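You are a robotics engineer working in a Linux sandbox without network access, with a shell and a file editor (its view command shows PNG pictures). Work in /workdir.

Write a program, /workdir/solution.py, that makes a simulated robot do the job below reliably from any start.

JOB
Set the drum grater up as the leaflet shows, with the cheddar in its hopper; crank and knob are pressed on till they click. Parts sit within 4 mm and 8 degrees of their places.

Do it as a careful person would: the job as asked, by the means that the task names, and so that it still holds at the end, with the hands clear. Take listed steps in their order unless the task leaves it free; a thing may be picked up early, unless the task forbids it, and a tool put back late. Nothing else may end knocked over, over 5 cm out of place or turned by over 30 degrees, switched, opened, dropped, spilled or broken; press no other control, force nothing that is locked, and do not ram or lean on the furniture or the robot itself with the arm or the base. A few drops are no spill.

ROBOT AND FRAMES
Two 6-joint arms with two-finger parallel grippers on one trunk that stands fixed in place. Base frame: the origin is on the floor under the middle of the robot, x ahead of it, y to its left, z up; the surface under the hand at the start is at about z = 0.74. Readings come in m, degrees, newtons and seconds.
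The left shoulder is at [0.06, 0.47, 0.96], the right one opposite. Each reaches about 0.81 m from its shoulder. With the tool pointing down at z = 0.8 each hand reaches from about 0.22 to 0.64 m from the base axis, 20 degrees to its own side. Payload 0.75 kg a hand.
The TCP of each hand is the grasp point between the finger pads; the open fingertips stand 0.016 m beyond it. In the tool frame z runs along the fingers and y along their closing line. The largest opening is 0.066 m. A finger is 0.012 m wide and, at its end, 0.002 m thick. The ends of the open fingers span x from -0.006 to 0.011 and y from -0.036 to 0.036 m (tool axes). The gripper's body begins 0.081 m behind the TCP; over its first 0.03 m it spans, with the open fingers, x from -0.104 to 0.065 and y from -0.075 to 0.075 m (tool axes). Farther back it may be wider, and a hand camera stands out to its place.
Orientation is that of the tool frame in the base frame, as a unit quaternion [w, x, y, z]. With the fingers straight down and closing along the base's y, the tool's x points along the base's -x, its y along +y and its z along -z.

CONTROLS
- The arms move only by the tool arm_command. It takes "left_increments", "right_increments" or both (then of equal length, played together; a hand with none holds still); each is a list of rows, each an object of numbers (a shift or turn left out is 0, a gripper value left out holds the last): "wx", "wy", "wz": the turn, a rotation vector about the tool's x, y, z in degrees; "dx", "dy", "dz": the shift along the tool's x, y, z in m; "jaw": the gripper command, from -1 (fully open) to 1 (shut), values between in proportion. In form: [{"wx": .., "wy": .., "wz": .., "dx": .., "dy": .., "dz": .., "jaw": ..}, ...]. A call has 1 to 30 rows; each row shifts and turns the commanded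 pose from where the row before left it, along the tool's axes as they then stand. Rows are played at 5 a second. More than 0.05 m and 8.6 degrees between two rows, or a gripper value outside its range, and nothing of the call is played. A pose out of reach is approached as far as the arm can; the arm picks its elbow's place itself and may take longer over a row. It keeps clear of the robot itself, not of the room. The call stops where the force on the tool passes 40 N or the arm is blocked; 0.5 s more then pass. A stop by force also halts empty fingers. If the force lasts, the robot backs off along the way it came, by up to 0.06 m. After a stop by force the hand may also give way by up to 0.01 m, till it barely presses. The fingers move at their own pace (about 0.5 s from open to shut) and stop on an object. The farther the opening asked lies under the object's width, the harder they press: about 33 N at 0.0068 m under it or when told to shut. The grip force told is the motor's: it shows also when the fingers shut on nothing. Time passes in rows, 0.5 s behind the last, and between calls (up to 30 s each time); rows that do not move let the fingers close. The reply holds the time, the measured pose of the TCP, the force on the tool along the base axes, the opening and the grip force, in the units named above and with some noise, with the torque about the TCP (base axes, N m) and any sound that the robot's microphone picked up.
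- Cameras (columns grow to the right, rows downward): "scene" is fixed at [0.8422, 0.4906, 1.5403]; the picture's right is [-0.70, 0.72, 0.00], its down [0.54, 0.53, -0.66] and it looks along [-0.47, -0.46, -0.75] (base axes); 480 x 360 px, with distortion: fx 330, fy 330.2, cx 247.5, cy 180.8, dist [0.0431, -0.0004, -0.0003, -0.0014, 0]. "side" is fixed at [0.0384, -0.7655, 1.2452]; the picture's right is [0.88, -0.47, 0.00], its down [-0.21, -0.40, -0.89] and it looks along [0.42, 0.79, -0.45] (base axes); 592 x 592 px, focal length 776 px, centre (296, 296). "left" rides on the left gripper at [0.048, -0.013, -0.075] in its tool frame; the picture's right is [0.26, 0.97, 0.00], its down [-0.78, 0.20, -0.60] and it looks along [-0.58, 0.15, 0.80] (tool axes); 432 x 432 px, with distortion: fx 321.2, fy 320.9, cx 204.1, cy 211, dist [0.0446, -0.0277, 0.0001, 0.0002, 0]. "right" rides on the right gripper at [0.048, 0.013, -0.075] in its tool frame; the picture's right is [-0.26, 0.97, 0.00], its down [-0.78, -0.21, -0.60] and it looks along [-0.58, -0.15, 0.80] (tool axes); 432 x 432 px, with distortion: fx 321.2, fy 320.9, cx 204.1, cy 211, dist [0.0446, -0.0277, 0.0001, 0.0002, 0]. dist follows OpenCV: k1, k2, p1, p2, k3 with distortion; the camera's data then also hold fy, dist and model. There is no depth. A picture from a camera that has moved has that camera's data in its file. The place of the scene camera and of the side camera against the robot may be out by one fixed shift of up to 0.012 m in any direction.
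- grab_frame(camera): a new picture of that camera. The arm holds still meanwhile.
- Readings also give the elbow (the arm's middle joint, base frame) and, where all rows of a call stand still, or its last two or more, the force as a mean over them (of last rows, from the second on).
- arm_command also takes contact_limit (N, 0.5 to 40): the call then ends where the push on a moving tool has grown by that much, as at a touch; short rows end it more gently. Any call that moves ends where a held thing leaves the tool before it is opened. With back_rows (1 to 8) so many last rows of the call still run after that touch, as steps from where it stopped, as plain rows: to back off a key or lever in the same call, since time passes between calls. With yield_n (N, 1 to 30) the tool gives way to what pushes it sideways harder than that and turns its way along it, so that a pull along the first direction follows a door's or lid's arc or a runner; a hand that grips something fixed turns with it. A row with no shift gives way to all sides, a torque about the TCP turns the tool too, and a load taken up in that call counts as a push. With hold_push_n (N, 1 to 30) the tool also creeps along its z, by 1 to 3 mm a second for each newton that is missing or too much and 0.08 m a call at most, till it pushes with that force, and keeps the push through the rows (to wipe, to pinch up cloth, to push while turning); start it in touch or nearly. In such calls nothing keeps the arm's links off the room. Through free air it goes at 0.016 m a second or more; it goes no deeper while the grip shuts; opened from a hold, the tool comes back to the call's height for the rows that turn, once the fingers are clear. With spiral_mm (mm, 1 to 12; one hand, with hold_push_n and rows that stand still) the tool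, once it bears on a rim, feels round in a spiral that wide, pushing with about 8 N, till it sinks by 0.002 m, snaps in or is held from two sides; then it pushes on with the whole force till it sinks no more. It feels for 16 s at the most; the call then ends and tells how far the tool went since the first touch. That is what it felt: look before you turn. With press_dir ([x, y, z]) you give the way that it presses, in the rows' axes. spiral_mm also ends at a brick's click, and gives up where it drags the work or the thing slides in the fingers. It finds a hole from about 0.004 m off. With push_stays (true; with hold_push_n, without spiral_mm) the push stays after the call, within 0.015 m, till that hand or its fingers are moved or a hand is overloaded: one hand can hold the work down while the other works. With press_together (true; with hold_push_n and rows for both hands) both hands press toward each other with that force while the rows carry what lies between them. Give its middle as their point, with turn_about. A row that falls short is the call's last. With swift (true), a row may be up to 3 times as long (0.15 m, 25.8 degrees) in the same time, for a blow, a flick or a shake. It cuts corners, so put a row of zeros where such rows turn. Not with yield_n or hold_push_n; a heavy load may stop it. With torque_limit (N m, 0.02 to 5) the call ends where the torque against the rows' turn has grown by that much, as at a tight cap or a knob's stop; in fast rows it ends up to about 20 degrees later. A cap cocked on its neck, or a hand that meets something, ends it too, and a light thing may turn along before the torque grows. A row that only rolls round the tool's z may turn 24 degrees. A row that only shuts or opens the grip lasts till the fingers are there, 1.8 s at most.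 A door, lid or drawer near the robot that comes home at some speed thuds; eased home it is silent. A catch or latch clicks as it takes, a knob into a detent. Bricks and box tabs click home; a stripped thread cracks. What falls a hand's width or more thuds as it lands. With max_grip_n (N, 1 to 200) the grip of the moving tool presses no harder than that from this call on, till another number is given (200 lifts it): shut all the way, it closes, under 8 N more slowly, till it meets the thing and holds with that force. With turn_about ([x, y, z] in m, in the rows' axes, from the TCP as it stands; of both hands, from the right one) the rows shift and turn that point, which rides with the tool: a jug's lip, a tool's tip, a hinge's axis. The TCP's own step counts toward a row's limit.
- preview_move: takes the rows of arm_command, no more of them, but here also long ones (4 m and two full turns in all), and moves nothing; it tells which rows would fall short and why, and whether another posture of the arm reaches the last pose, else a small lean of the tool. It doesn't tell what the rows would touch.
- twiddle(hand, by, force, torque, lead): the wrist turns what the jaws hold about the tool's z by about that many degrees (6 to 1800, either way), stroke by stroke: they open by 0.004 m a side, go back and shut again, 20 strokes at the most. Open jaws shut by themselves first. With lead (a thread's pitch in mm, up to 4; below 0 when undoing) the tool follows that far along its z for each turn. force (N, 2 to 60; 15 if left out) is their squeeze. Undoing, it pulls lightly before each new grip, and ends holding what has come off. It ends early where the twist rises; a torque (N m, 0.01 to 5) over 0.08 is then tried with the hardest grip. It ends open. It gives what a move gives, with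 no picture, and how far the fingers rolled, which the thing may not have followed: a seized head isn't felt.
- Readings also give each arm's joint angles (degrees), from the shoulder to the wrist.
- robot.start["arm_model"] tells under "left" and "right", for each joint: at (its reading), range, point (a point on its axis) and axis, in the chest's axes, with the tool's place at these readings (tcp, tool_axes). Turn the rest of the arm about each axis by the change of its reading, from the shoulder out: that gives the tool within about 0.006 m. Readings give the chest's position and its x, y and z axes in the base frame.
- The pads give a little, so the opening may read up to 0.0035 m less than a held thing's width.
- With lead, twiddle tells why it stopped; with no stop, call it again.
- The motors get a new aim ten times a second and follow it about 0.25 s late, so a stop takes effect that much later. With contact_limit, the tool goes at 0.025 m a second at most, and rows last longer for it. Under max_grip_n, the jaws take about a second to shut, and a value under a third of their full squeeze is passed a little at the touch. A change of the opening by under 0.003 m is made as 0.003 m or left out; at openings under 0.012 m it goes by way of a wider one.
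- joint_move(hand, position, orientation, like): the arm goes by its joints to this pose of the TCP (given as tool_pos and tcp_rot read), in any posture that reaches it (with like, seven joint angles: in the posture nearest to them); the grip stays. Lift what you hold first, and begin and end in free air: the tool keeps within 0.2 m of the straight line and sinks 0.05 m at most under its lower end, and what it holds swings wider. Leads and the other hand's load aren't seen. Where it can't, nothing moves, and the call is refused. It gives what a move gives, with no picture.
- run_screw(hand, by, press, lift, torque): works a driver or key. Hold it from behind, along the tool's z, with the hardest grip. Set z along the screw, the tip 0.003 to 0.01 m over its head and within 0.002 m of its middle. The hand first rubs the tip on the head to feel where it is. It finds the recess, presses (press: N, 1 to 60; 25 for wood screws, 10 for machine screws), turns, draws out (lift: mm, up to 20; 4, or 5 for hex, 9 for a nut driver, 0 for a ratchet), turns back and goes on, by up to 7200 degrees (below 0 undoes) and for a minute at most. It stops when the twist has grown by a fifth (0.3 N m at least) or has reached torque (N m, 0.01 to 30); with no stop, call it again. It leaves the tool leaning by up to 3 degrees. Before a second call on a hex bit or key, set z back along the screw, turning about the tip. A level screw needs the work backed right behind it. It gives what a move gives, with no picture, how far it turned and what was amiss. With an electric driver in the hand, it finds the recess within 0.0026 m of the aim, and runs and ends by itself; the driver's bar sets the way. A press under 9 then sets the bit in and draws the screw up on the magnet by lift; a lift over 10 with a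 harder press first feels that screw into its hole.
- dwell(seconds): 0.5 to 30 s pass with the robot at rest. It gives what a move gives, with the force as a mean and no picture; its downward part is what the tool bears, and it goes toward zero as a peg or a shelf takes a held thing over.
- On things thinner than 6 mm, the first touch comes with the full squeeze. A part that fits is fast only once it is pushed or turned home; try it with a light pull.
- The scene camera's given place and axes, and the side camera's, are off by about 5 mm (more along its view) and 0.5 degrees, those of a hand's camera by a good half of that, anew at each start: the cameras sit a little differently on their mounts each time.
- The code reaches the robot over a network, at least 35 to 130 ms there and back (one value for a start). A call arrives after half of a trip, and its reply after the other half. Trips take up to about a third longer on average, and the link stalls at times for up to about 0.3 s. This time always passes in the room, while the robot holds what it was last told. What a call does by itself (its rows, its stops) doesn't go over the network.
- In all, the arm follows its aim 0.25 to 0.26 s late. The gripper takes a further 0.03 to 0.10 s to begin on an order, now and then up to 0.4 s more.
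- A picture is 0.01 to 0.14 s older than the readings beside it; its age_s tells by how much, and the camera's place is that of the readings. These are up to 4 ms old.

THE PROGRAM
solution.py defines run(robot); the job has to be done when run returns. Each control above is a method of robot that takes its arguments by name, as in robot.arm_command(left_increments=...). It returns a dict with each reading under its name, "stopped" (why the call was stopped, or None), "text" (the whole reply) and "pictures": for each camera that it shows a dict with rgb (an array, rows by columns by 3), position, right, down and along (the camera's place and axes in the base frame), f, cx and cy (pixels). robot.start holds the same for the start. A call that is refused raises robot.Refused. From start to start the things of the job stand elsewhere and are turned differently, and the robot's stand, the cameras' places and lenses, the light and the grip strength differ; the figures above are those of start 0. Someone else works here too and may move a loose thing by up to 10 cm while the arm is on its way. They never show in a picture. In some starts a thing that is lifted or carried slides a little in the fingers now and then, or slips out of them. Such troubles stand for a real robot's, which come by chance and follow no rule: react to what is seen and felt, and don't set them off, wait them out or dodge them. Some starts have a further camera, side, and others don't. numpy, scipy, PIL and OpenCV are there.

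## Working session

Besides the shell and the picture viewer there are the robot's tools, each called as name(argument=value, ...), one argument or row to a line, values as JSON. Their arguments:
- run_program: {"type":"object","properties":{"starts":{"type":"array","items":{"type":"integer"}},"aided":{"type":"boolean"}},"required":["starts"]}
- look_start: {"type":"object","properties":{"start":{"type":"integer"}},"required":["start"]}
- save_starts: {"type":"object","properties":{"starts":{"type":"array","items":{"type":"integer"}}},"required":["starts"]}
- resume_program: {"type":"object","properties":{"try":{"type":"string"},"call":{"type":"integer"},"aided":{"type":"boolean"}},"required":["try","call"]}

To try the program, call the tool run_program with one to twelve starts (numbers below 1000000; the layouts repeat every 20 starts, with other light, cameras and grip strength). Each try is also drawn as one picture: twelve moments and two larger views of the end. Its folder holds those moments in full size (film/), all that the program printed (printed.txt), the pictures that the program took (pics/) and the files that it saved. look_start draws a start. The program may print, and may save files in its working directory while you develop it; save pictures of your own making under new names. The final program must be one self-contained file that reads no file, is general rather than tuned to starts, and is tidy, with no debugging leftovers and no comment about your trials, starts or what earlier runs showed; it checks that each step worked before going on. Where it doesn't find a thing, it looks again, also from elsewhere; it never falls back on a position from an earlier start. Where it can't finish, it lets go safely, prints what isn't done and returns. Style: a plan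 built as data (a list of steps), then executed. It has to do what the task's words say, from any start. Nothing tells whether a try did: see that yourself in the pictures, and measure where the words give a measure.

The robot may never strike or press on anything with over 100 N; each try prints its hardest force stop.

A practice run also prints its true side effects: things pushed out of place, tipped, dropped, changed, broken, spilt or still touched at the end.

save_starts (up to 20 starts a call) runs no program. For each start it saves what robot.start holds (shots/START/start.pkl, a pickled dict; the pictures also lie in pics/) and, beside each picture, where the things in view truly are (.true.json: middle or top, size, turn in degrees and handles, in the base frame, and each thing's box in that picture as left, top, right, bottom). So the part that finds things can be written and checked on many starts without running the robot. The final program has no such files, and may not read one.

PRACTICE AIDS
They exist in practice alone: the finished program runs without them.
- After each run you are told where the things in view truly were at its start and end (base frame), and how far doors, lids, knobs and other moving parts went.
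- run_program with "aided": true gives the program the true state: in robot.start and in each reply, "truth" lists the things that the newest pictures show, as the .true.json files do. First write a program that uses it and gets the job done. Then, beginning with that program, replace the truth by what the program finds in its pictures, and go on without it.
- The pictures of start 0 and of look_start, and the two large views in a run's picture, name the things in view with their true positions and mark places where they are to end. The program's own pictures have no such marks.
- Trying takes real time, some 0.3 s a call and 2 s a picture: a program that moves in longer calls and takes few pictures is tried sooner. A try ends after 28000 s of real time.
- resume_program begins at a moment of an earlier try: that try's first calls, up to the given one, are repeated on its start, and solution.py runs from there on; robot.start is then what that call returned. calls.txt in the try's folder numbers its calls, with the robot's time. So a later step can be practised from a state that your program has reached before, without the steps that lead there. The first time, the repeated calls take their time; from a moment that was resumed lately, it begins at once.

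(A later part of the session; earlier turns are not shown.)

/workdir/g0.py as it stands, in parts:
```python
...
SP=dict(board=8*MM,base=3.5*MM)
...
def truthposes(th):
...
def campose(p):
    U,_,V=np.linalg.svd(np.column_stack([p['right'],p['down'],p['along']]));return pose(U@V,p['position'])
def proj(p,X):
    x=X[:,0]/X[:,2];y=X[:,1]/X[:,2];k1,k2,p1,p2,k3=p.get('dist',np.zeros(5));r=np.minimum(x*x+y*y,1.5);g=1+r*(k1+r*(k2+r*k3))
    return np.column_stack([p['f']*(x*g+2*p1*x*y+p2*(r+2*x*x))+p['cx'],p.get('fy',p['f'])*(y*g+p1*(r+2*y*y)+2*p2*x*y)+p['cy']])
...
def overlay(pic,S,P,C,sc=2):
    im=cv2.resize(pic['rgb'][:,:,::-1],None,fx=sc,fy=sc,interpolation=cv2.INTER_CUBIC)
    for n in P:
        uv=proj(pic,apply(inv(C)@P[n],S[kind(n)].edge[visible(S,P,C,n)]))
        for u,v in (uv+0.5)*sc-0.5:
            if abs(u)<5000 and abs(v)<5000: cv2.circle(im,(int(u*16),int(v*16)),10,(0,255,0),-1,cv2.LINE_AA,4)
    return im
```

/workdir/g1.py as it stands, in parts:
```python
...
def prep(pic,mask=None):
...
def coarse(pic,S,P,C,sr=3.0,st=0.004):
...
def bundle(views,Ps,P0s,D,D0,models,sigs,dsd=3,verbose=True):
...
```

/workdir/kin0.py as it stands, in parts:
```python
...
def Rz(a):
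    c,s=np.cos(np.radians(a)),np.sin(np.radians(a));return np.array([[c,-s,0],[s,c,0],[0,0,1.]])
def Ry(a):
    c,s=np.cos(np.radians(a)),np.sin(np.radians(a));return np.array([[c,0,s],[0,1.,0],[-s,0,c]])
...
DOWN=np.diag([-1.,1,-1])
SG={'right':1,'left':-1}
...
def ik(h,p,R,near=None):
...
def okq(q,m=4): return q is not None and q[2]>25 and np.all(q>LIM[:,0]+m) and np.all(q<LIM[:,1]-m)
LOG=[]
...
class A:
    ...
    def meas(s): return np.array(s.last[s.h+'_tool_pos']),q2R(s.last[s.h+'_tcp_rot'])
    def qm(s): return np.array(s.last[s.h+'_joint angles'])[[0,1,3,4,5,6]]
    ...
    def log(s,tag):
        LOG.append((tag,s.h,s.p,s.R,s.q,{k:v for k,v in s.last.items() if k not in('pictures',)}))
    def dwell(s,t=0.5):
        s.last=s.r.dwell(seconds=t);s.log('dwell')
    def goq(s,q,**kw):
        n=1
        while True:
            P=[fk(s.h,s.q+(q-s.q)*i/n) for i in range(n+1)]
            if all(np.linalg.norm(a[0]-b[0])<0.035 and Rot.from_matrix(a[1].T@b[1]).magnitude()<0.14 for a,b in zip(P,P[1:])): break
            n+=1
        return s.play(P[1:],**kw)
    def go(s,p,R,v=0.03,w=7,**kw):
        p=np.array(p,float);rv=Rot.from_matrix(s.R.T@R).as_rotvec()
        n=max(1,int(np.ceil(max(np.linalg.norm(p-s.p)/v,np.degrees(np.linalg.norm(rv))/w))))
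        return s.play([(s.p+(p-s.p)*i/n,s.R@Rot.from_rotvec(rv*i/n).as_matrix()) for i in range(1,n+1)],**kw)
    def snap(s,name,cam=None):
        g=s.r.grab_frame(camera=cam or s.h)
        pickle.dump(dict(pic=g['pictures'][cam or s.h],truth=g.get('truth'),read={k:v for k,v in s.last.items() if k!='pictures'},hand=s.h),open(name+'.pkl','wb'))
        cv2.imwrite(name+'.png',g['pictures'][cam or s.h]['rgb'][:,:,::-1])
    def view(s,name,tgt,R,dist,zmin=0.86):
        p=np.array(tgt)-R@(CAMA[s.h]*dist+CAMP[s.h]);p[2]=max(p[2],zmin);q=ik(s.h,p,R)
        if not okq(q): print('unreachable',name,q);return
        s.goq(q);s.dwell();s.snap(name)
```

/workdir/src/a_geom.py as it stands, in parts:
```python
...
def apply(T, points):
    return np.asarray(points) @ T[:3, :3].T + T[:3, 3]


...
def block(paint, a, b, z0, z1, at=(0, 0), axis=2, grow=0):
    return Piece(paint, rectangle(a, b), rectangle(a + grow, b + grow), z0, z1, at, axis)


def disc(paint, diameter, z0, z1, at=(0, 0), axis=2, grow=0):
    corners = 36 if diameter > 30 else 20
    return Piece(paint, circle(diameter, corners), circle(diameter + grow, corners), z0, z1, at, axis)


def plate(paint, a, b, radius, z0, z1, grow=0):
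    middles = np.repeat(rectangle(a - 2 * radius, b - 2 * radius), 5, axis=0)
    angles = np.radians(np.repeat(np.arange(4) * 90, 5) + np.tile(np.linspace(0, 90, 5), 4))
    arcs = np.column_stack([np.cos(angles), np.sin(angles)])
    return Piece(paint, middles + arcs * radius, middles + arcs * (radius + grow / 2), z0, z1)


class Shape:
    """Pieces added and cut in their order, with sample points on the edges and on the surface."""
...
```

View /workdir/v/b.png

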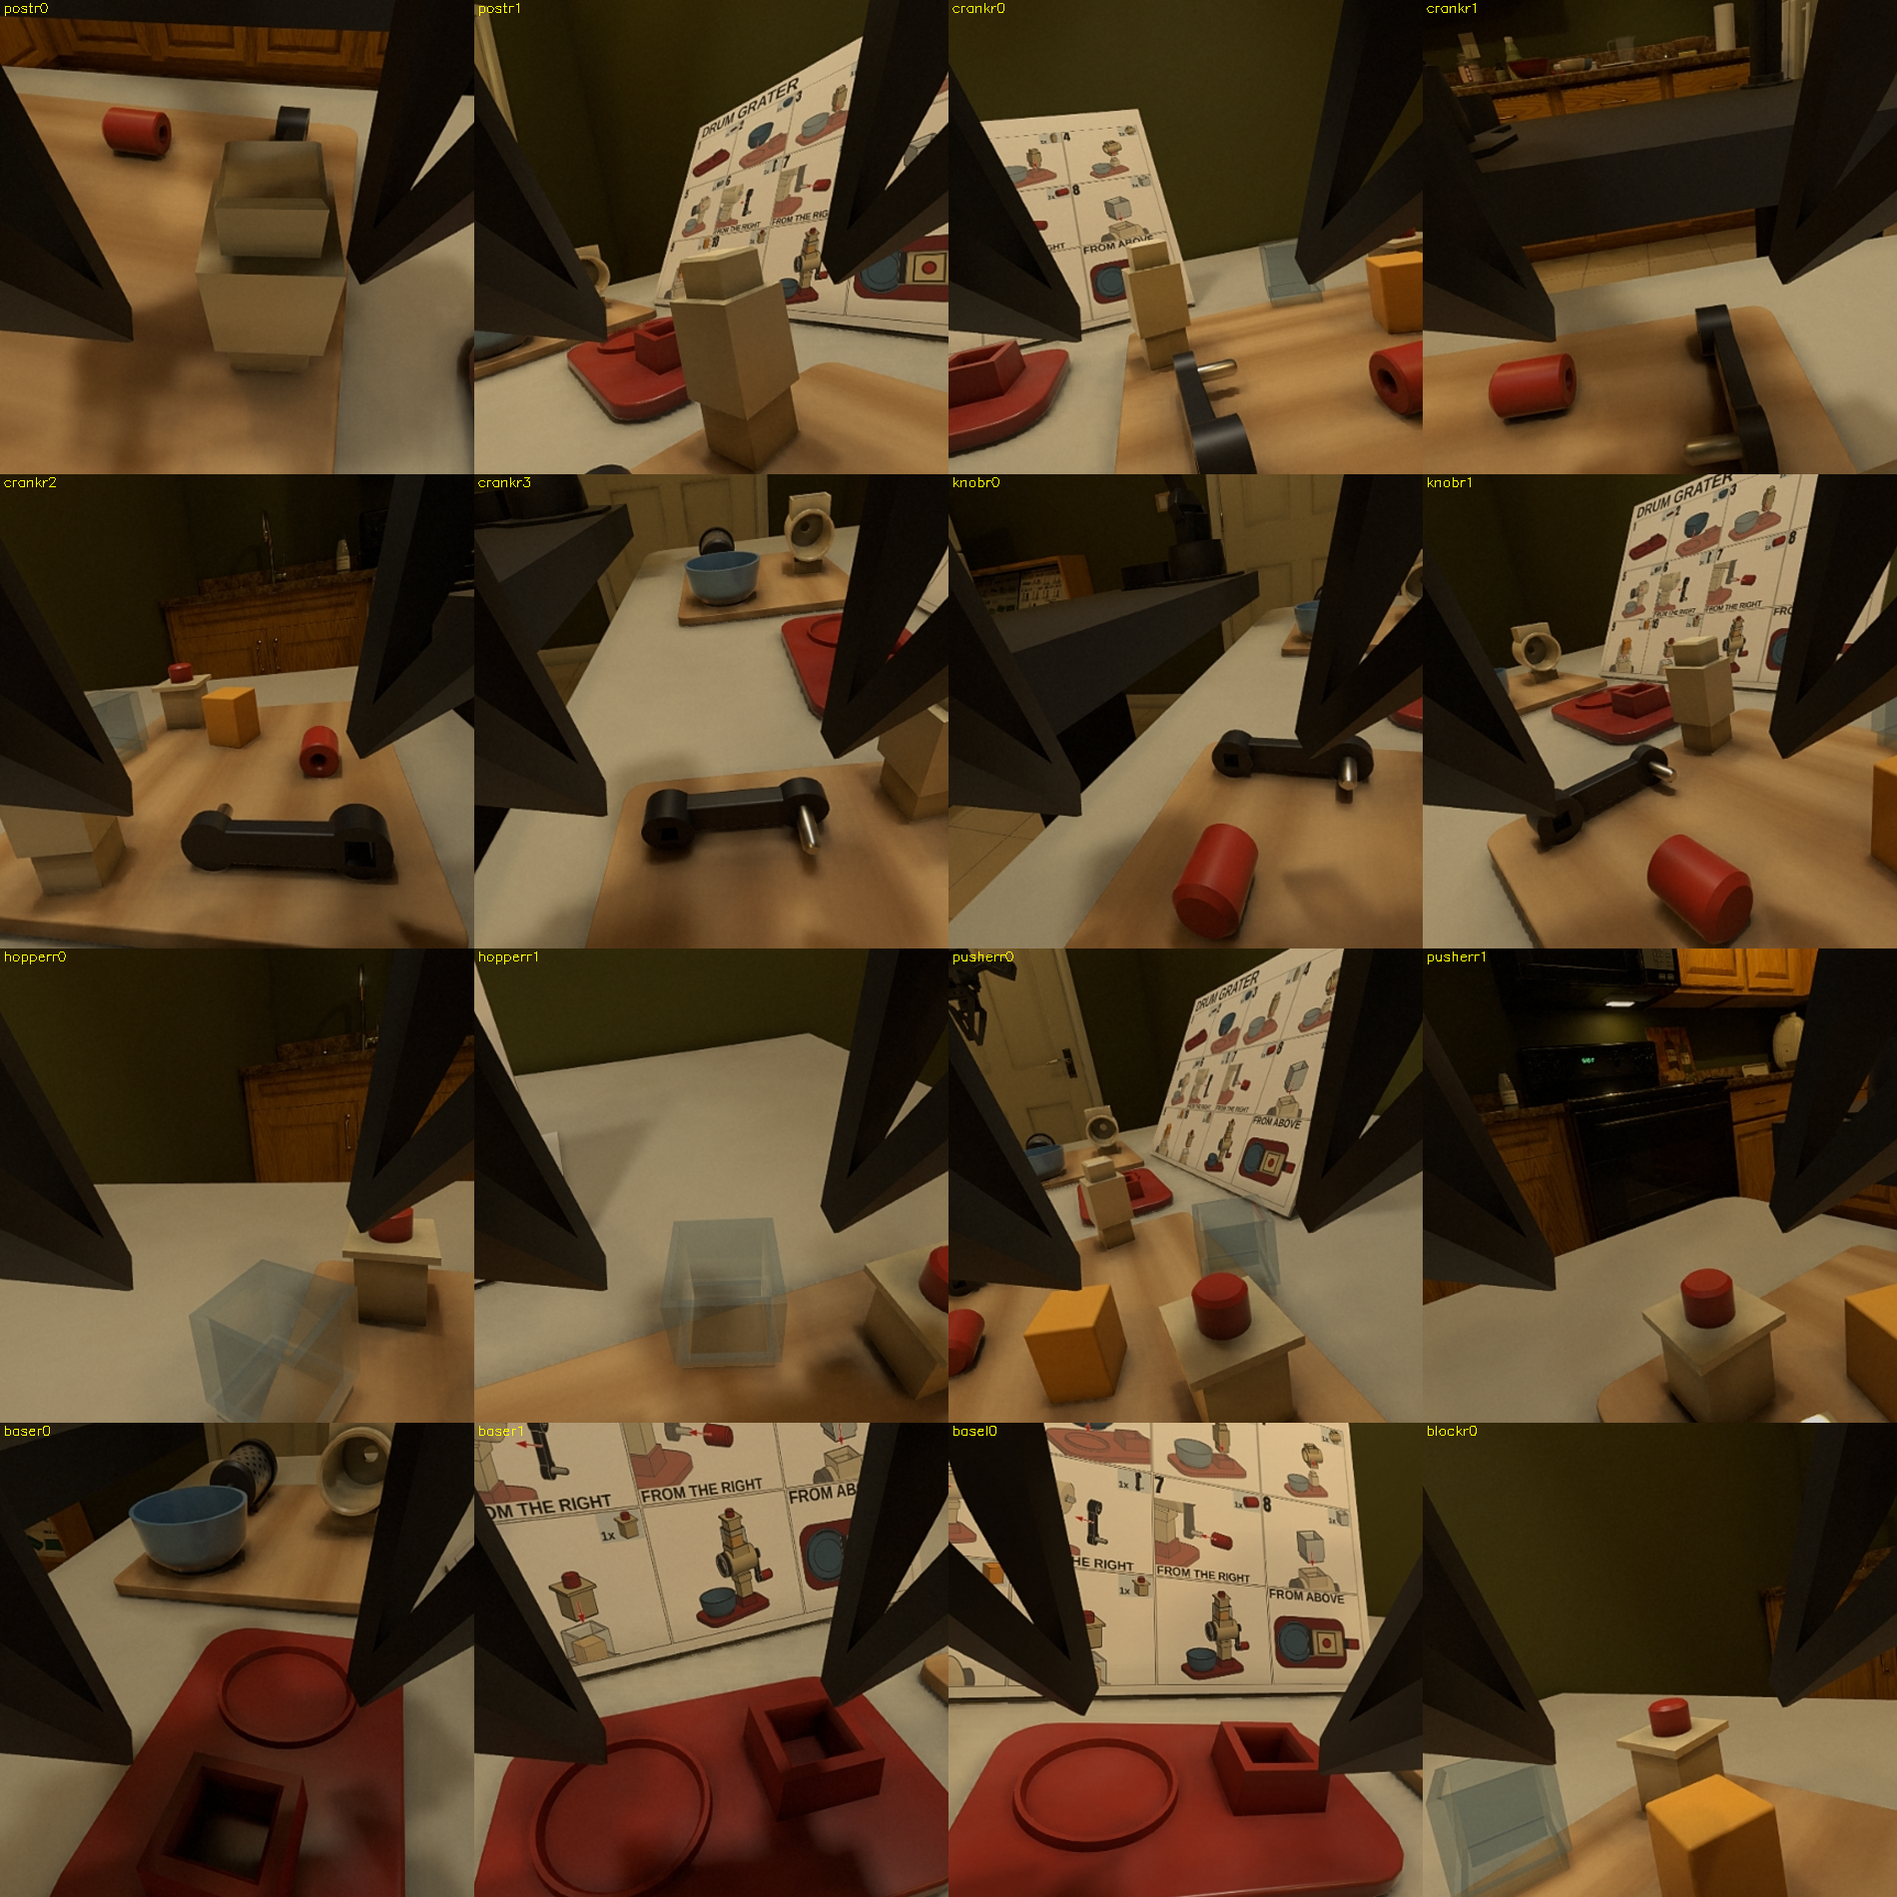

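View /workdir/v/c.png

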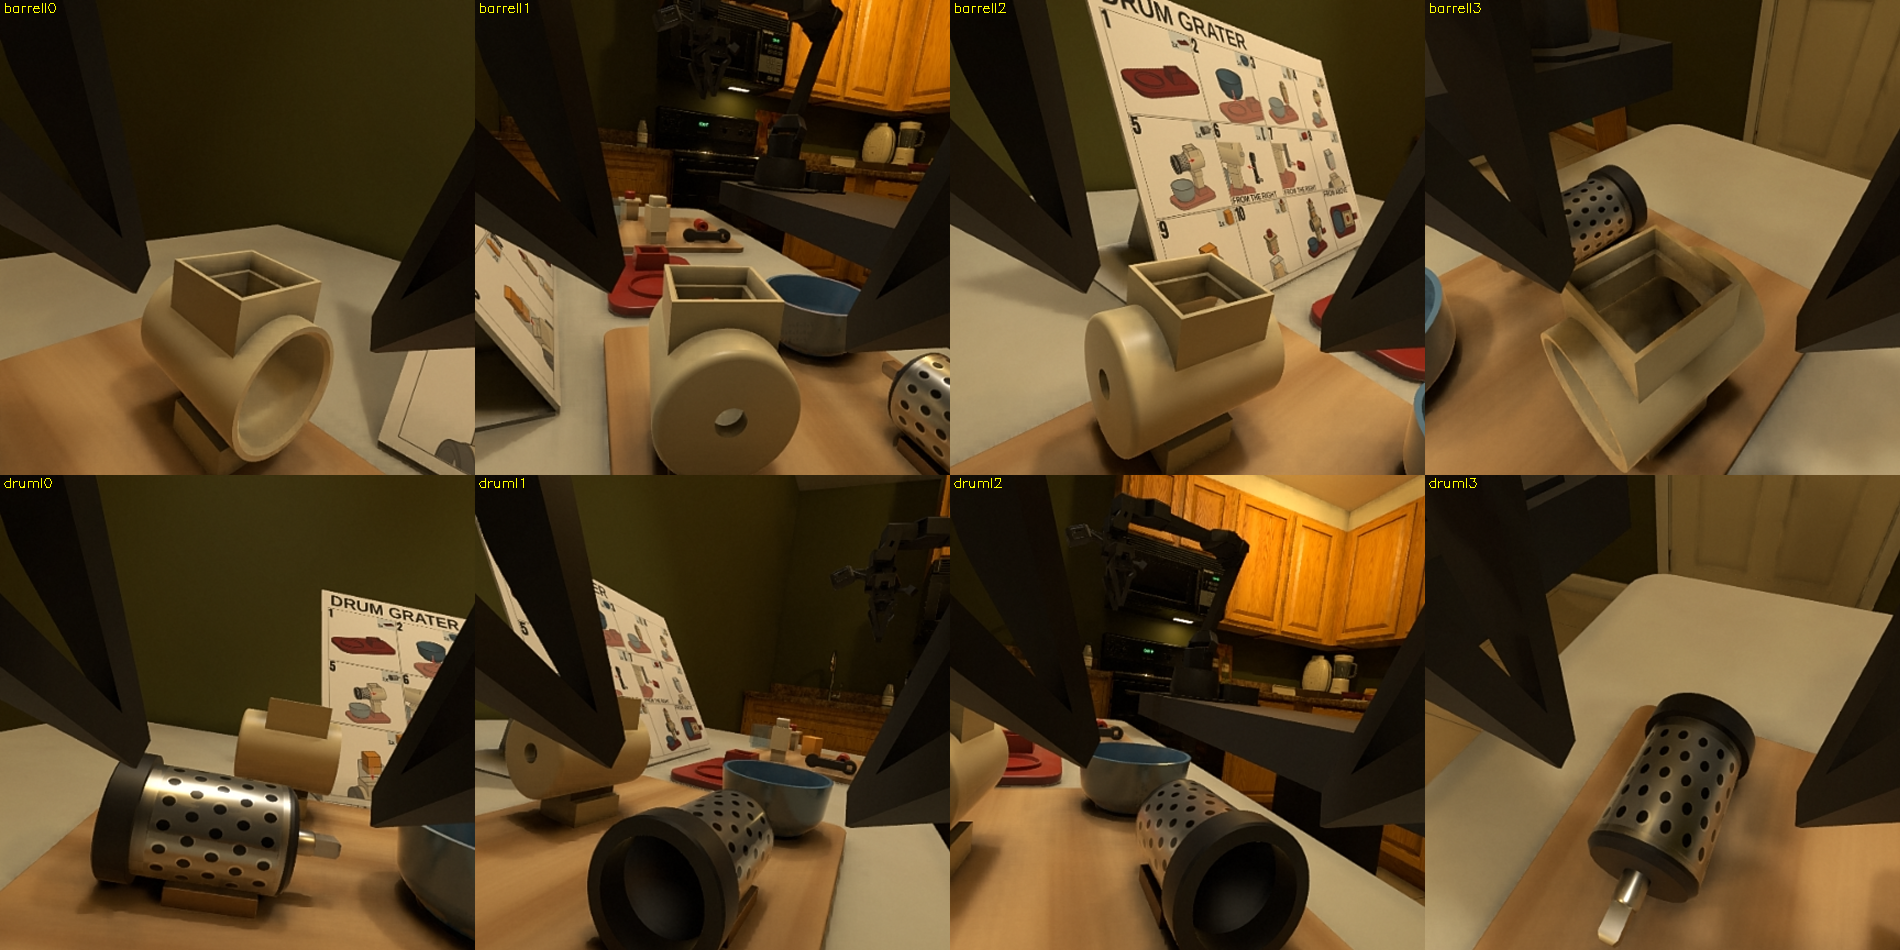

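```bash
cd /workdir; cat > m2.py <<'E'
from g1 import *
D=dict(b_t=12,b_r=25,b_rx=-37.5,b_ro=68,b_ri=62,b_rh=16,b_sx=40,b_so=40,b_si=28,b_sf=12,b_c=1.5,b_L=180,b_W=112,
 p_a=26,p_h1=22,p_h2=62,p_b=22,p_c=1.5,p_w=32,
 r_zc=50,r_in=52,r_to=48,r_ti=43,r_tx=-3,r_fo=34,r_fy=34,r_fh=14,r_nx=30,r_ny=24,r_wall=33,r_hole=13,r_led=82,r_tj=38,r_c=1.5,r_d=60,r_x0=-39,r_x1=39,
 d_fl=14,d_b=49.5,d_b1=77,d_b2=81.5,d_c=1.5,d_sh=11.5,d_s1=93,d_sq=8,d_in=44,d_D=56,
 h_s=42,h_sh=9,h_i=36,h_o=46,h_h=52,u_b=33,u_h=40,u_f=44,u_k=21,u_c=1.5,u_w=44,e_w=32,e_h=42,
 w_i=85,w_f=59,w_fh=5,w_k=76,w_kh=9,w_m=85,w_mh=18,w_o=91,
 c_hh=15,c_bd=24,c_bh=9,c_aw=16,c_a1=8,c_pd=8,c_sq=9,c_hd=24,c_px=31,c_hx=-31,c_pl=30,k_h=10,k_c=1,k_c2=2,k_d=24,k_l=33,o_r=12)
def models(D):
    g=type('g',(),D)
    zi=g.r_zc+np.sqrt(g.r_d**2/4-(g.r_to/2)**2);a=(0,g.r_zc);t=(g.r_tx,0)
    return {
 'base':[plate(RED,g.b_L,g.b_W,g.b_r,0,g.b_t-g.b_c),plate(RED,g.b_L,g.b_W,g.b_r,g.b_t-g.b_c,g.b_t,-2*g.b_c),disc(RED,g.b_ro,g.b_t,g.b_rh,(g.b_rx,0)),disc(None,g.b_ri,g.b_t,g.b_rh,(g.b_rx,0)),block(RED,g.b_so,g.b_so,g.b_t,34,(g.b_sx,0)),block(None,g.b_si,g.b_si,g.b_sf,34,(g.b_sx,0))],
 'post':[block(CREAM,g.p_a,g.p_a,0,g.p_h1),block(CREAM,g.p_w,g.p_w,g.p_h1,g.p_h2),block(CREAM,g.p_b,g.p_b,g.p_h2,78-g.p_c),block(CREAM,g.p_b,g.p_b,78-g.p_c,78,grow=-2*g.p_c)],
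 'barrel':[disc(CREAM,g.r_d,g.r_x0,g.r_tx-g.r_to/2,a,0),disc(CREAM,g.r_d,g.r_tx-g.r_to/2,g.r_tx+g.r_to/2,a,0),disc(CREAM,g.r_d,g.r_tx+g.r_to/2,g.r_x1-g.r_c,a,0),disc(CREAM,g.r_d,g.r_x1-g.r_c,g.r_x1,a,0,-2*g.r_c),block(CREAM,g.r_to,g.r_to,zi,92,t),block(CREAM,g.r_fo,g.r_fy,0,g.r_fh,t),block(CREAM,g.r_nx,g.r_ny,g.r_fh,26,t),
    disc(None,g.r_in,g.r_x0,g.r_wall,a,0),disc(None,g.r_hole,g.r_wall,g.r_x1,a,0),block(None,g.r_ti,g.r_ti,g.r_led,92,t),block(None,g.r_tj,g.r_tj,g.r_zc,g.r_led,t)],
 'drum':[disc(BLACK,g.d_D,0,g.d_fl),disc(STEEL,g.d_b,g.d_fl,g.d_b1),disc(BLACK,g.d_b,g.d_b1,g.d_b2-g.d_c),disc(BLACK,g.d_b,g.d_b2-g.d_c,g.d_b2,grow=-2*g.d_c),disc(STEEL,g.d_sh,g.d_b2,g.d_s1),block(STEEL,g.d_sq,g.d_sq,g.d_s1,107),disc(None,g.d_in,0,g.d_b1-2)],
 'hopper':[block(GLASS,g.h_s,g.h_s,0,g.h_sh),block(GLASS,g.h_o,g.h_o,g.h_sh,g.h_h),block(None,g.h_i,g.h_i,0,g.h_h)],
 'cheddar':[block(ORANGE,g.e_w,g.e_w,0,g.e_h)],
 'pusher':[block(CREAM,g.u_b,g.u_b,0,g.u_h),block(CREAM,g.u_w,g.u_w,g.u_h,g.u_f),disc(RED,g.u_k,g.u_f,60-g.u_c),disc(RED,g.u_k,60-g.u_c,60,grow=-2*g.u_c)],
 'bowl':[disc(BLUE,g.w_f,0,g.w_fh),disc(BLUE,g.w_f,g.w_fh,g.w_kh,grow=g.w_k-g.w_f),disc(BLUE,g.w_k,g.w_kh,g.w_mh,grow=g.w_m-g.w_k),disc(BLUE,g.w_m,g.w_mh,46,grow=g.w_o-g.w_m),disc(None,g.w_m-8,g.w_mh-4,46,grow=g.w_i-g.w_m+8)],
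 'crank':[disc(BLACK,g.c_hd,0,g.c_hh,(g.c_hx,0)),disc(BLACK,g.c_bd,0,g.c_bh,(g.c_px,0)),block(BLACK,62,g.c_aw,0,g.c_a1),disc(STEEL,g.c_pd,g.c_bh,g.c_pl,(g.c_px,0)),block(None,g.c_sq,g.c_sq,0,g.c_hh,(g.c_hx,0))],
 'knob':[disc(RED,g.k_d-2*g.k_c,0,g.k_c,grow=2*g.k_c),disc(RED,g.k_d,g.k_c,g.k_l-g.k_c2),disc(RED,g.k_d,g.k_l-g.k_c2,g.k_l,grow=-2*g.k_c2),disc(None,g.k_h,0,22)],
 'board':[plate(WOOD,270,230,g.o_r,0,12)]}
def shapes(D): return {k:Shape(v,SP.get(k,2.5*MM)) for k,v in models(D).items()}
E
cat > t6.py <<'E'
from m2 import *
S=shapes(D);views=[];P0s={}
for s,dr in((0,'003_start0'),(9,'004_start9'),(15,'004_start15')):
    P0s[s]=truthposes(json.load(open(f'shots/{s}/pics/000_scene.true.json'))['things']);V=[]
    for f in sorted(glob.glob(f'runs/{dr}/*.pkl')):
        if 'log' in f or 'leaf' in f or 'finger' in f: continue
        d=pickle.load(open(f,'rb'));d['name']=f.split('/')[-1][:-4];d['s']=s;V.append(d)
    for h in('left','right'):
        m=np.percentile([cv2.GaussianBlur(v['pic']['rgb'][:,:,0],(0,0),1) for v in V if v['hand']==h],90,axis=0)<75
        m=cv2.dilate(m.astype(np.uint8),np.ones((9,9)))>0
        for v in V:
            if v['hand']==h: prep(v['pic'],m)
    for v in V:
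        v['C0']=campose(v['pic']);v['C'],sc=coarse(v['pic'],S,P0s[s],v['C0'],3,0.006);v['C'],sc=coarse(v['pic'],S,P0s[s],v['C'],1,0.003)
    views+=V
Ps={s:dict(P) for s,P in P0s.items()};D0=dict(D)
S=bundle(views,Ps,P0s,D,D0,models,[4,3,2,2,1.5,1.5],0.001,False)
S=bundle(views,Ps,P0s,D,D0,models,[1.2,1.2,1,1,1,.8,.8],1)
for v in views:
    for k in('gx','gy','lev'): del v['pic'][k]
pickle.dump((views,Ps,D,P0s),open('b1.pkl','wb'))
print([(v['s'],v['name'],round(float(v['sc']),2)) for v in views if v['sc']<0.55])
E
time python3 t6.py | tail -3; python3 t5.py b1.pkl
```

```text
0.8 {'barrel': 0.73, 'drum': 0.71, 'bowl': 0.74, 'boardL': 0.82, 'base': 0.77, 'post': 0.81, 'hopper': 0.54, 'cheddar': 0.83, 'pusher': 0.83, 'crank': 0.77, 'knob': 0.82, 'boardR': 0.86}
b_t=9.70(0.08), b_r=25.43(0.17), b_rx=-38.07(0.06), b_ro=68.09(0.07), b_ri=63.92(0.06), b_rh=16.03(0.05), b_sx=40.11(0.07), b_so=40.32(0.05), b_si=29.75(0.06), b_sf=9.49(0.16), b_c=-1.40(0.09), b_L=179.63(0.14), b_W=111.65(0.09), p_a=25.76(0.06), p_h1=22.17(0.06), p_h2=62.05(0.04), p_b=22.13(0.04), p_c=1.46(0.03), p_w=32.15(0.04), r_zc=50.11(0.04), r_in=54.61(0.11), r_to=48.19(0.04), r_ti=43.26(0.06), r_tx=-4.06(0.19), r_fo=37.87(0.15), r_fy=37.82(0.13), r_fh=17.20(0.10), r_nx=31.23(0.55), r_ny=23.83(0.56), r_wall=33.02(0.25), r_hole=12.75(0.15), r_led=81.71(0.07), r_tj=36.84(0.10), r_c=1.33(0.05), r_d=60.07(0.05), r_x0=-39.16(0.19), r_x1=38.68(0.19), d_fl=13.76(0.06), d_b=50.02(0.06), d_b1=77.08(0.08), d_b2=81.94(0.07), d_c=2.98(0.06), d_sh=11.35(0.16), d_s1=93.66(0.10), d_sq=7.88(0.11), d_in=43.95(0.09), d_D=57.94(0.08), h_s=41.54(0.05), h_sh=9.72(0.04), h_i=36.10(0.04), h_o=46.27(0.04), h_h=52.05(0.04), u_b=34.33(0.05), u_h=39.98(0.05), u_f=44.03(0.04), u_k=21.91(0.06), u_c=1.90(0.04), u_w=44.25(0.05), e_w=31.49(0.04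), e_h=41.44(0.05), w_i=85.43(0.07), w_f=59.15(0.28), w_fh=3.62(0.13), w_k=74.70(0.35), w_kh=8.73(0.17), w_m=84.82(0.07), w_mh=17.37(0.06), w_o=91.94(0.07), c_hh=15.90(0.06), c_bd=24.06(0.07), c_bh=9.82(0.06), c_aw=15.19(0.08), c_a1=9.39(0.05), c_pd=7.58(0.07), c_sq=8.84(0.11), c_hd=24.02(0.06), c_px=30.63(0.18), c_hx=-31.37(0.18), c_pl=28.57(0.08), k_h=10.75(0.16), k_c=0.74(0.05), k_c2=2.93(0.05), k_d=23.82(0.05), k_l=33.06(0.07), o_r=11.97(0.15)
[]
0 left 15 0 136 rms [0.53 0.76 1.12 0.15 0.13 0.08] 
   off [-0.96 -0.44  0.55  2.45 -0.46  0.46] mount [-2.38  3.01  1.82 -0.42 -0.12  0.04] sag [0. 0. 0. 0. 0. 0.] base [0. 0. 0. 0. 0. 0.]
0 left 15 1 53 rms [0.58 0.73 0.51 0.15 0.14 0.08] 
   off [-1.   -1.15  0.57  2.51 -0.56 -0.32] mount [-2.54  2.45  1.63 -0.39 -0.11 -0.67] sag [ 0.    0.1   0.03  0.32 -0.63  0.  ] base [0. 0. 0. 0. 0. 0.]
0 left 15 2 16 rms [0.32 0.48 0.32 0.13 0.1  0.08] 
   off [-0.41 -0.12  0.01  2.41 -0.52 -0.36] mount [-2.91  2.09  2.41 -0.45 -0.08 -0.93] sag [ 0.    0.01 -0.   -0.27 -0.18  0.  ] base [-2.46  2.29  1.94 -0.05  0.2   0.41]
0 right 13 0 36 rms [0.53 0.43 0.44 0.12 0.15 0.06] 
   off [ 0.52 -0.03  0.22 -1.4  -0.51 -0.51] mount [ 2.98  0.05 -4.29  0.01 -0.01  1.55] sag [0. 0. 0. 0. 0. 0.] base [0. 0. 0. 0. 0. 0.]
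0 right 13 1 32 rms [0.45 0.4  0.4  0.12 0.15 0.06] 
   off [ 0.51 -0.36  0.85 -1.42 -0.42 -0.5 ] mount [ 2.91  0.01 -3.93  0.01 -0.03  1.53] sag [-0.    0.04 -0.2  -0.36  0.12  0.  ] base [0. 0. 0. 0. 0. 0.]
0 right 13 2 18 rms [0.37 0.42 0.33 0.1  0.1  0.05] 
   off [ 0.2   0.27  0.75 -1.16 -0.79 -0.37] mount [ 3.1  -0.35 -2.83  0.01 -0.04  1.16] sag [ 0.   -0.   -0.12  0.3   0.1   0.  ] base [-0.35  0.34  3.42 -0.13 -0.18  0.2 ]
9 left 15 0 60 rms [0.61 0.41 0.56 0.06 0.13 0.1 ] 
   off [-0.73 -0.16  0.21  1.5  -0.18 -2.46] mount [-0.86  2.7  -1.12 -0.03  0.17  1.62] sag [0. 0. 0. 0. 0. 0.] base [0. 0. 0. 0. 0. 0.]
9 left 15 1 51 rms [0.6  0.37 0.5  0.06 0.13 0.1 ] 
   off [-0.73 -0.29  0.36  1.49 -0.15 -3.31] mount [-0.88  2.03 -1.26 -0.01  0.26  0.77] sag [ 0.    0.02 -0.06 -0.4  -0.2   0.  ] base [0. 0. 0. 0. 0. 0.]
9 left 15 2 23 rms [0.3  0.32 0.45 0.05 0.09 0.1 ] 
   off [-0.24 -0.03  0.31  1.46 -0.23 -1.77] mount [-0.32  2.72 -0.1  -0.16  0.22  2.09] sag [ 0.    0.01 -0.06 -0.14 -0.07 -0.  ] base [ 1.13  2.    1.77 -0.08 -0.06  0.24]
9 right 27 0 1784 rms [1.59 2.17 0.86 0.22 0.17 0.13] 
   off [-0.54  0.67 -0.98 -0.22  2.21 -7.39] mount [-0.34  4.56 -2.29 -0.1   0.05  6.43] sag [0. 0. 0. 0. 0. 0.] base [0. 0. 0. 0. 0. 0.]
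9 right 27 1 1040 rms [1.33 1.81 0.76 0.3  0.27 0.13] 
   off [-0.56  1.1   0.02 -0.23  2.69 -6.21] mount [ 0.05  3.44 -3.1  -0.1   0.44  5.28] sag [-0.   -0.01 -0.51 -1.87 -0.3   0.  ] base [0. 0. 0. 0. 0. 0.]
9 right 27 2 48 rms [0.35 0.37 0.36 0.1  0.09 0.09] 
   off [-0.13  0.2   0.37 -0.05  2.03 -0.64] mount [ 2.68 -0.85 -1.61 -0.05 -0.02 -0.11] sag [-0.   -0.01 -0.04 -0.05 -0.1   0.  ] base [ 7.78  1.75  2.01 -0.1  -0.16 -0.13]
15 left 14 0 226 rms [1.44 1.13 0.47 0.16 0.18 0.41] 
   off [ 0.21 -0.05  0.24  0.17 -0.97  8.13] mount [ 1.83  4.21 -1.75 -0.52 -0.14  6.62] sag [0. 0. 0. 0. 0. 0.] base [0. 0. 0. 0. 0. 0.]
15 left 14 1 178 rms [1.29 1.07 0.64 0.16 0.19 0.41] 
   off [ 0.2  -0.18 -0.06  0.19 -1.17  6.25] mount [ 1.47  2.6  -1.34 -0.51 -0.29  4.77] sag [-0.   -0.    0.16  0.87 -0.01  0.  ] base [0. 0. 0. 0. 0. 0.]
15 left 14 2 30 rms [0.83 0.45 0.36 0.08 0.12 0.41] 
   off [-0.07  0.58 -0.45  0.26 -0.98  0.51] mount [ 0.79 -1.14  0.3  -0.3  -0.18 -0.68] sag [-0.   -0.03  0.06  0.35  0.19 -0.  ] base [-4.22 -1.49  2.35  0.02 -0.08  0.07]
15 right 24 0 776 rms [1.2  1.5  0.52 0.17 0.18 0.11] 
   off [ 0.03  0.37 -0.59 -0.98  1.27 -5.16] mount [-3.99  5.21  2.18 -0.33  0.07  5.71] sag [0. 0. 0. 0. 0. 0.] base [0. 0. 0. 0. 0. 0.]
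15 right 24 1 486 rms [1.16 1.32 0.61 0.22 0.27 0.09] 
   off [ 0.04  0.63 -0.06 -0.97  1.6  -2.21] mount [-3.06  2.84  1.46 -0.31  0.41  2.76] sag [-0.    0.   -0.28 -1.74 -0.41  0.  ] base [0. 0. 0. 0. 0. 0.]
15 right 24 2 49 rms [0.31 0.34 0.4  0.1  0.08 0.08] 
   off [ 0.19 -0.02  0.34 -0.92  1.13  1.84] mount [-1.3   0.35  3.05 -0.17  0.01 -0.95] sag [ 0.   -0.    0.01 -0.05 -0.12  0.  ] base [ 6.01  0.51  1.56 -0.04 -0.08  0.2 ]
real	2m35.904s
user	4m13.020s
sys	0m11.529s
```

```bash
cd /workdir; cat > t7.py <<'E'
from m2 import *
views,Ps,D,_=pickle.load(open('b1.pkl','rb'));D.update(b_t=10,b_c=1);S=shapes(D)
V={(v['s'],v['name']):v for v in views};ims=[]
def crop(s,nm,n,p,half,gain=1):
    v=V[s,nm];pic=dict(v['pic']);pic['rgb']=np.clip(pic['rgb']*float(gain),0,255).astype(np.uint8)
    u=proj(pic,apply(inv(v['C'])@Ps[s][n],np.array([p])*MM))[0];sc=190/half
    im=overlay(pic,S,{n:Ps[s][n]},v['C'],sc);ims.append(cv2.getRectSubPix(im,(380,380),tuple(u*sc))[::-1,::-1])
crop(9,'crankr0','base',(60,0,10),60,1.5);crop(9,'baser1','base',(-15,0,12),70,2);crop(9,'hopperr1','hopper',(0,0,25),75,1.5);crop(9,'druml0','drum',(0,0,92),35,1.5)
crop(9,'druml3','drum',(0,0,94),45,1.3);crop(9,'crankr2','crank',(-31,0,0),45,4);crop(9,'druml1','barrel',(0,0,25),55,2);crop(9,'baser0','bowl',(0,0,20),60,2)
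cv2.imwrite('v/a.png',np.vstack([np.hstack(ims[:4]),np.hstack(ims[4:])]))
ims=[np.clip((cv2.imread(f'runs/004_start9/finger{n}.png')[::-1,::-1]/255.)**0.6*280,0,255) for n in('r-1','r0','r1')]
cv2.imwrite('v/b.png',np.hstack(ims))
E
python3 t7.py
```

```text
[ WARN:0@0.559] global loadsave.cpp:1063 imwrite_ Unsupported depth image for selected encoder is fallbacked to CV_8U.
```

View /workdir/v/a.png

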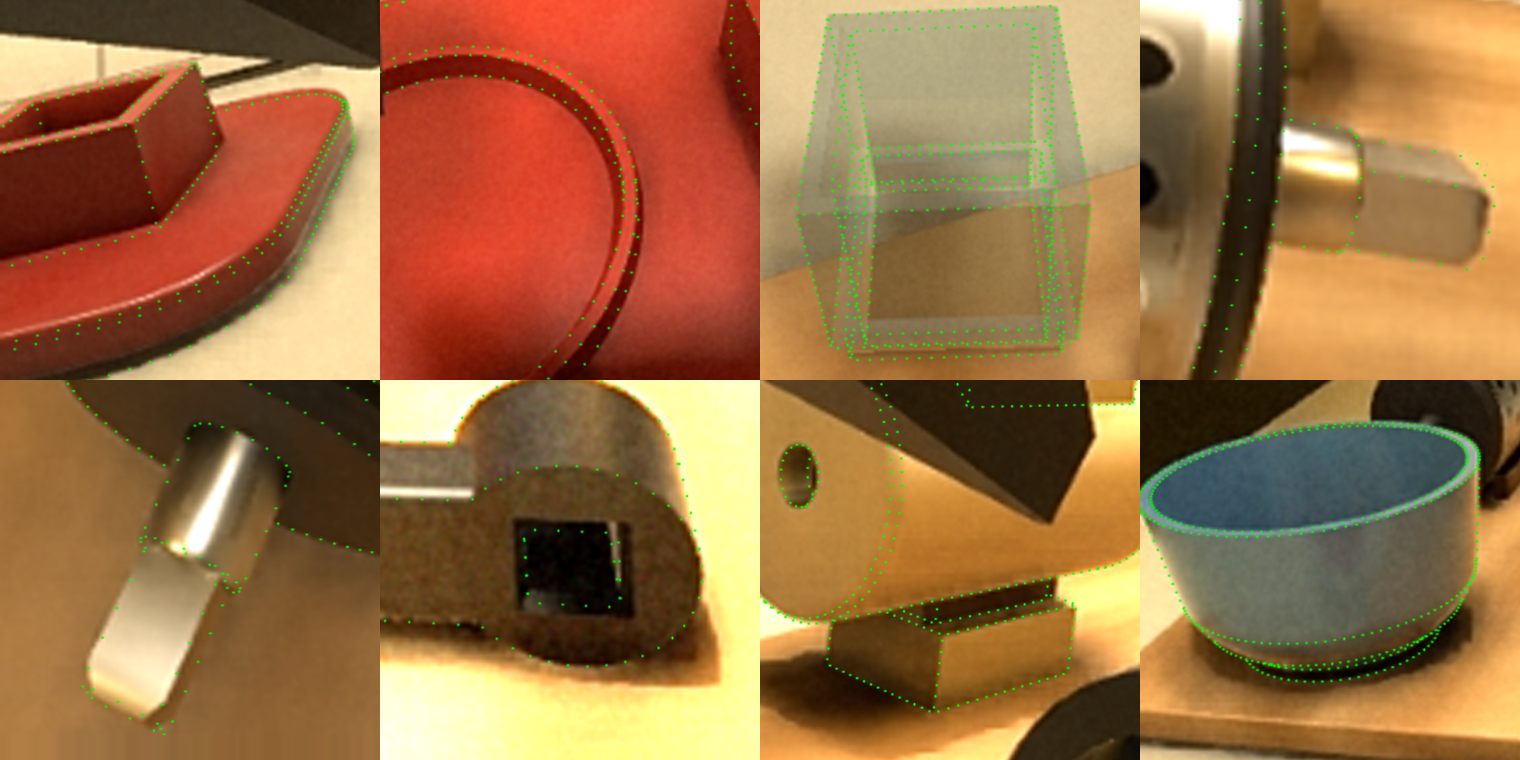

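View /workdir/v/b.png

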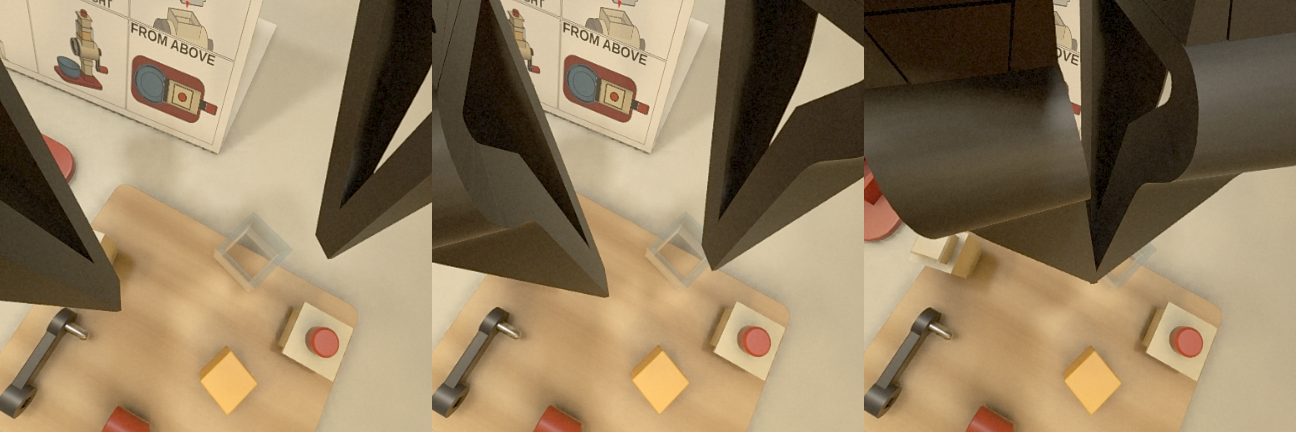

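```bash
cd /workdir; cat kin0.py > solution.py; cat >> solution.py <<'E'
def run(robot):
    np.set_printoptions(suppress=True,precision=1,linewidth=200)
    T={t['name']:t for t in robot.start['truth']}
    L=A(robot,'left');R=A(robot,'right');ar={'left':L,'right':R}
    for h,a in ar.items(): a.goq(ik(h,np.array([0.3,-SG[h]*0.4,1.02]),DOWN))
    def show(a,t=''):
        r=a.last;print(t,'err',(a.meas()[0]-a.p)*1000,'pos',a.meas()[0]*1000,'dq',a.qm()-a.q,'F',r[a.h+'_wrist_force'],r[a.h+'_wrist_torque'],r['stopped'])
    if T['grater base']['yaw']<-80:
        rng=np.random.default_rng(0)
        for a,p,Rt in((R,[0.45,-0.05,0.95],Rz(70)@Ry(-40)@DOWN),(R,[0.35,-0.3,0.92],DOWN),(R,[0.42,-0.1,0.92],Rz(0)@DOWN),(L,[0.45,0.1,0.95],Rz(-80)@Ry(-70)@DOWN)):
            q0=ik(a.h,np.array(p),Rt);a.goq(q0);a.dwell(1);a.dwell(5);a.log('begin')
            for d in [0.4]*9+[-0.4]*12+[0.4]*8:
                a.goq(a.q+d)
            a.dwell(1);a.dwell(5);a.dwell(20)
        for h,a in ar.items():
            for h2,a2 in ar.items(): a2.goq(ik(h2,np.array([0.25,-SG[h2]*0.45,1.02]),DOWN))
            n=0
            while n<22:
                q=ik(h,np.array([rng.uniform(.28,.52),-SG[h]*rng.uniform(-.05,.45),rng.uniform(.94,1.03)]),Rz(SG[h]*rng.uniform(-30,110))@Ry(rng.uniform(-80,10))@DOWN@Rz(rng.uniform(-120,120)))
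                if not okq(q,10) or q[4]<15: continue
                n+=1;a.goq(q);d=rng.choice([-1,1],6)*3.5
                a.goq(q+d);a.dwell(.5);a.goq(q);a.dwell(.5)
    else:
        R.goq(ik('right',np.array([0.40,-0.1,1.0]),DOWN))
        L.view('g0',[0.40,-0.1,1.11],Rz(-90)@Ry(-60)@DOWN,0.3)
        for i,yw in enumerate((45,90)):
            R.goq(ik('right',np.array([0.40,-0.1,1.0]),Rz(yw)@DOWN));L.dwell();L.snap(f'g{i+1}')
        L.goq(ik('left',np.array([0.3,0.4,1.02]),DOWN))
        print(robot.preview_move(right_increments=[dict(dz=0.01),dict(dx=-0.5)]))
        R.go([0.32,-0.03,0.9],DOWN,jaw=1);R.go([0.32,-0.03,0.775],DOWN);show(R)
        for i in range(10): R.go(R.p-[0,0,0.004],R.R);show(R,'table')
        R.dwell(2);show(R,'dwell')
        R.go([0.32,-0.03,0.80],DOWN);show(R,'up')
        R.go([0.32,-0.03,0.73],DOWN,v=0.005,contact_limit=6);show(R,'limit');print(R.last['text'][-300:])
        R.go(R.p+[0,0,0.1],DOWN);show(R,'up')
        R.p,R.R=R.meas();R.p=R.p+[0,0,0.008];R.q=ik('right',R.p,R.R)
        b=T['grater base'];B=Rz(b['yaw']);s=np.array(b['centre'])+B@[0.04,0,0];Rt=B@Rz(180)@Ry(-20)@DOWN
        p=s+B@[0.04,0,0];p[2]=0.86;R.goq(ik('right',p,Rt));p[2]=0.78;R.go(p,Rt);show(R,'atbase')
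        for i in range(14):
            R.go(R.p-B[:,0]*0.005,R.R);show(R,'base')
            if R.last['stopped']:break
        R.go(R.p+B[:,0]*0.05,R.R);R.go(R.p+[0,0,0.1],R.R)
    pickle.dump(LOG,open('log.pkl','wb'))
E
```

```text
(no output)
```

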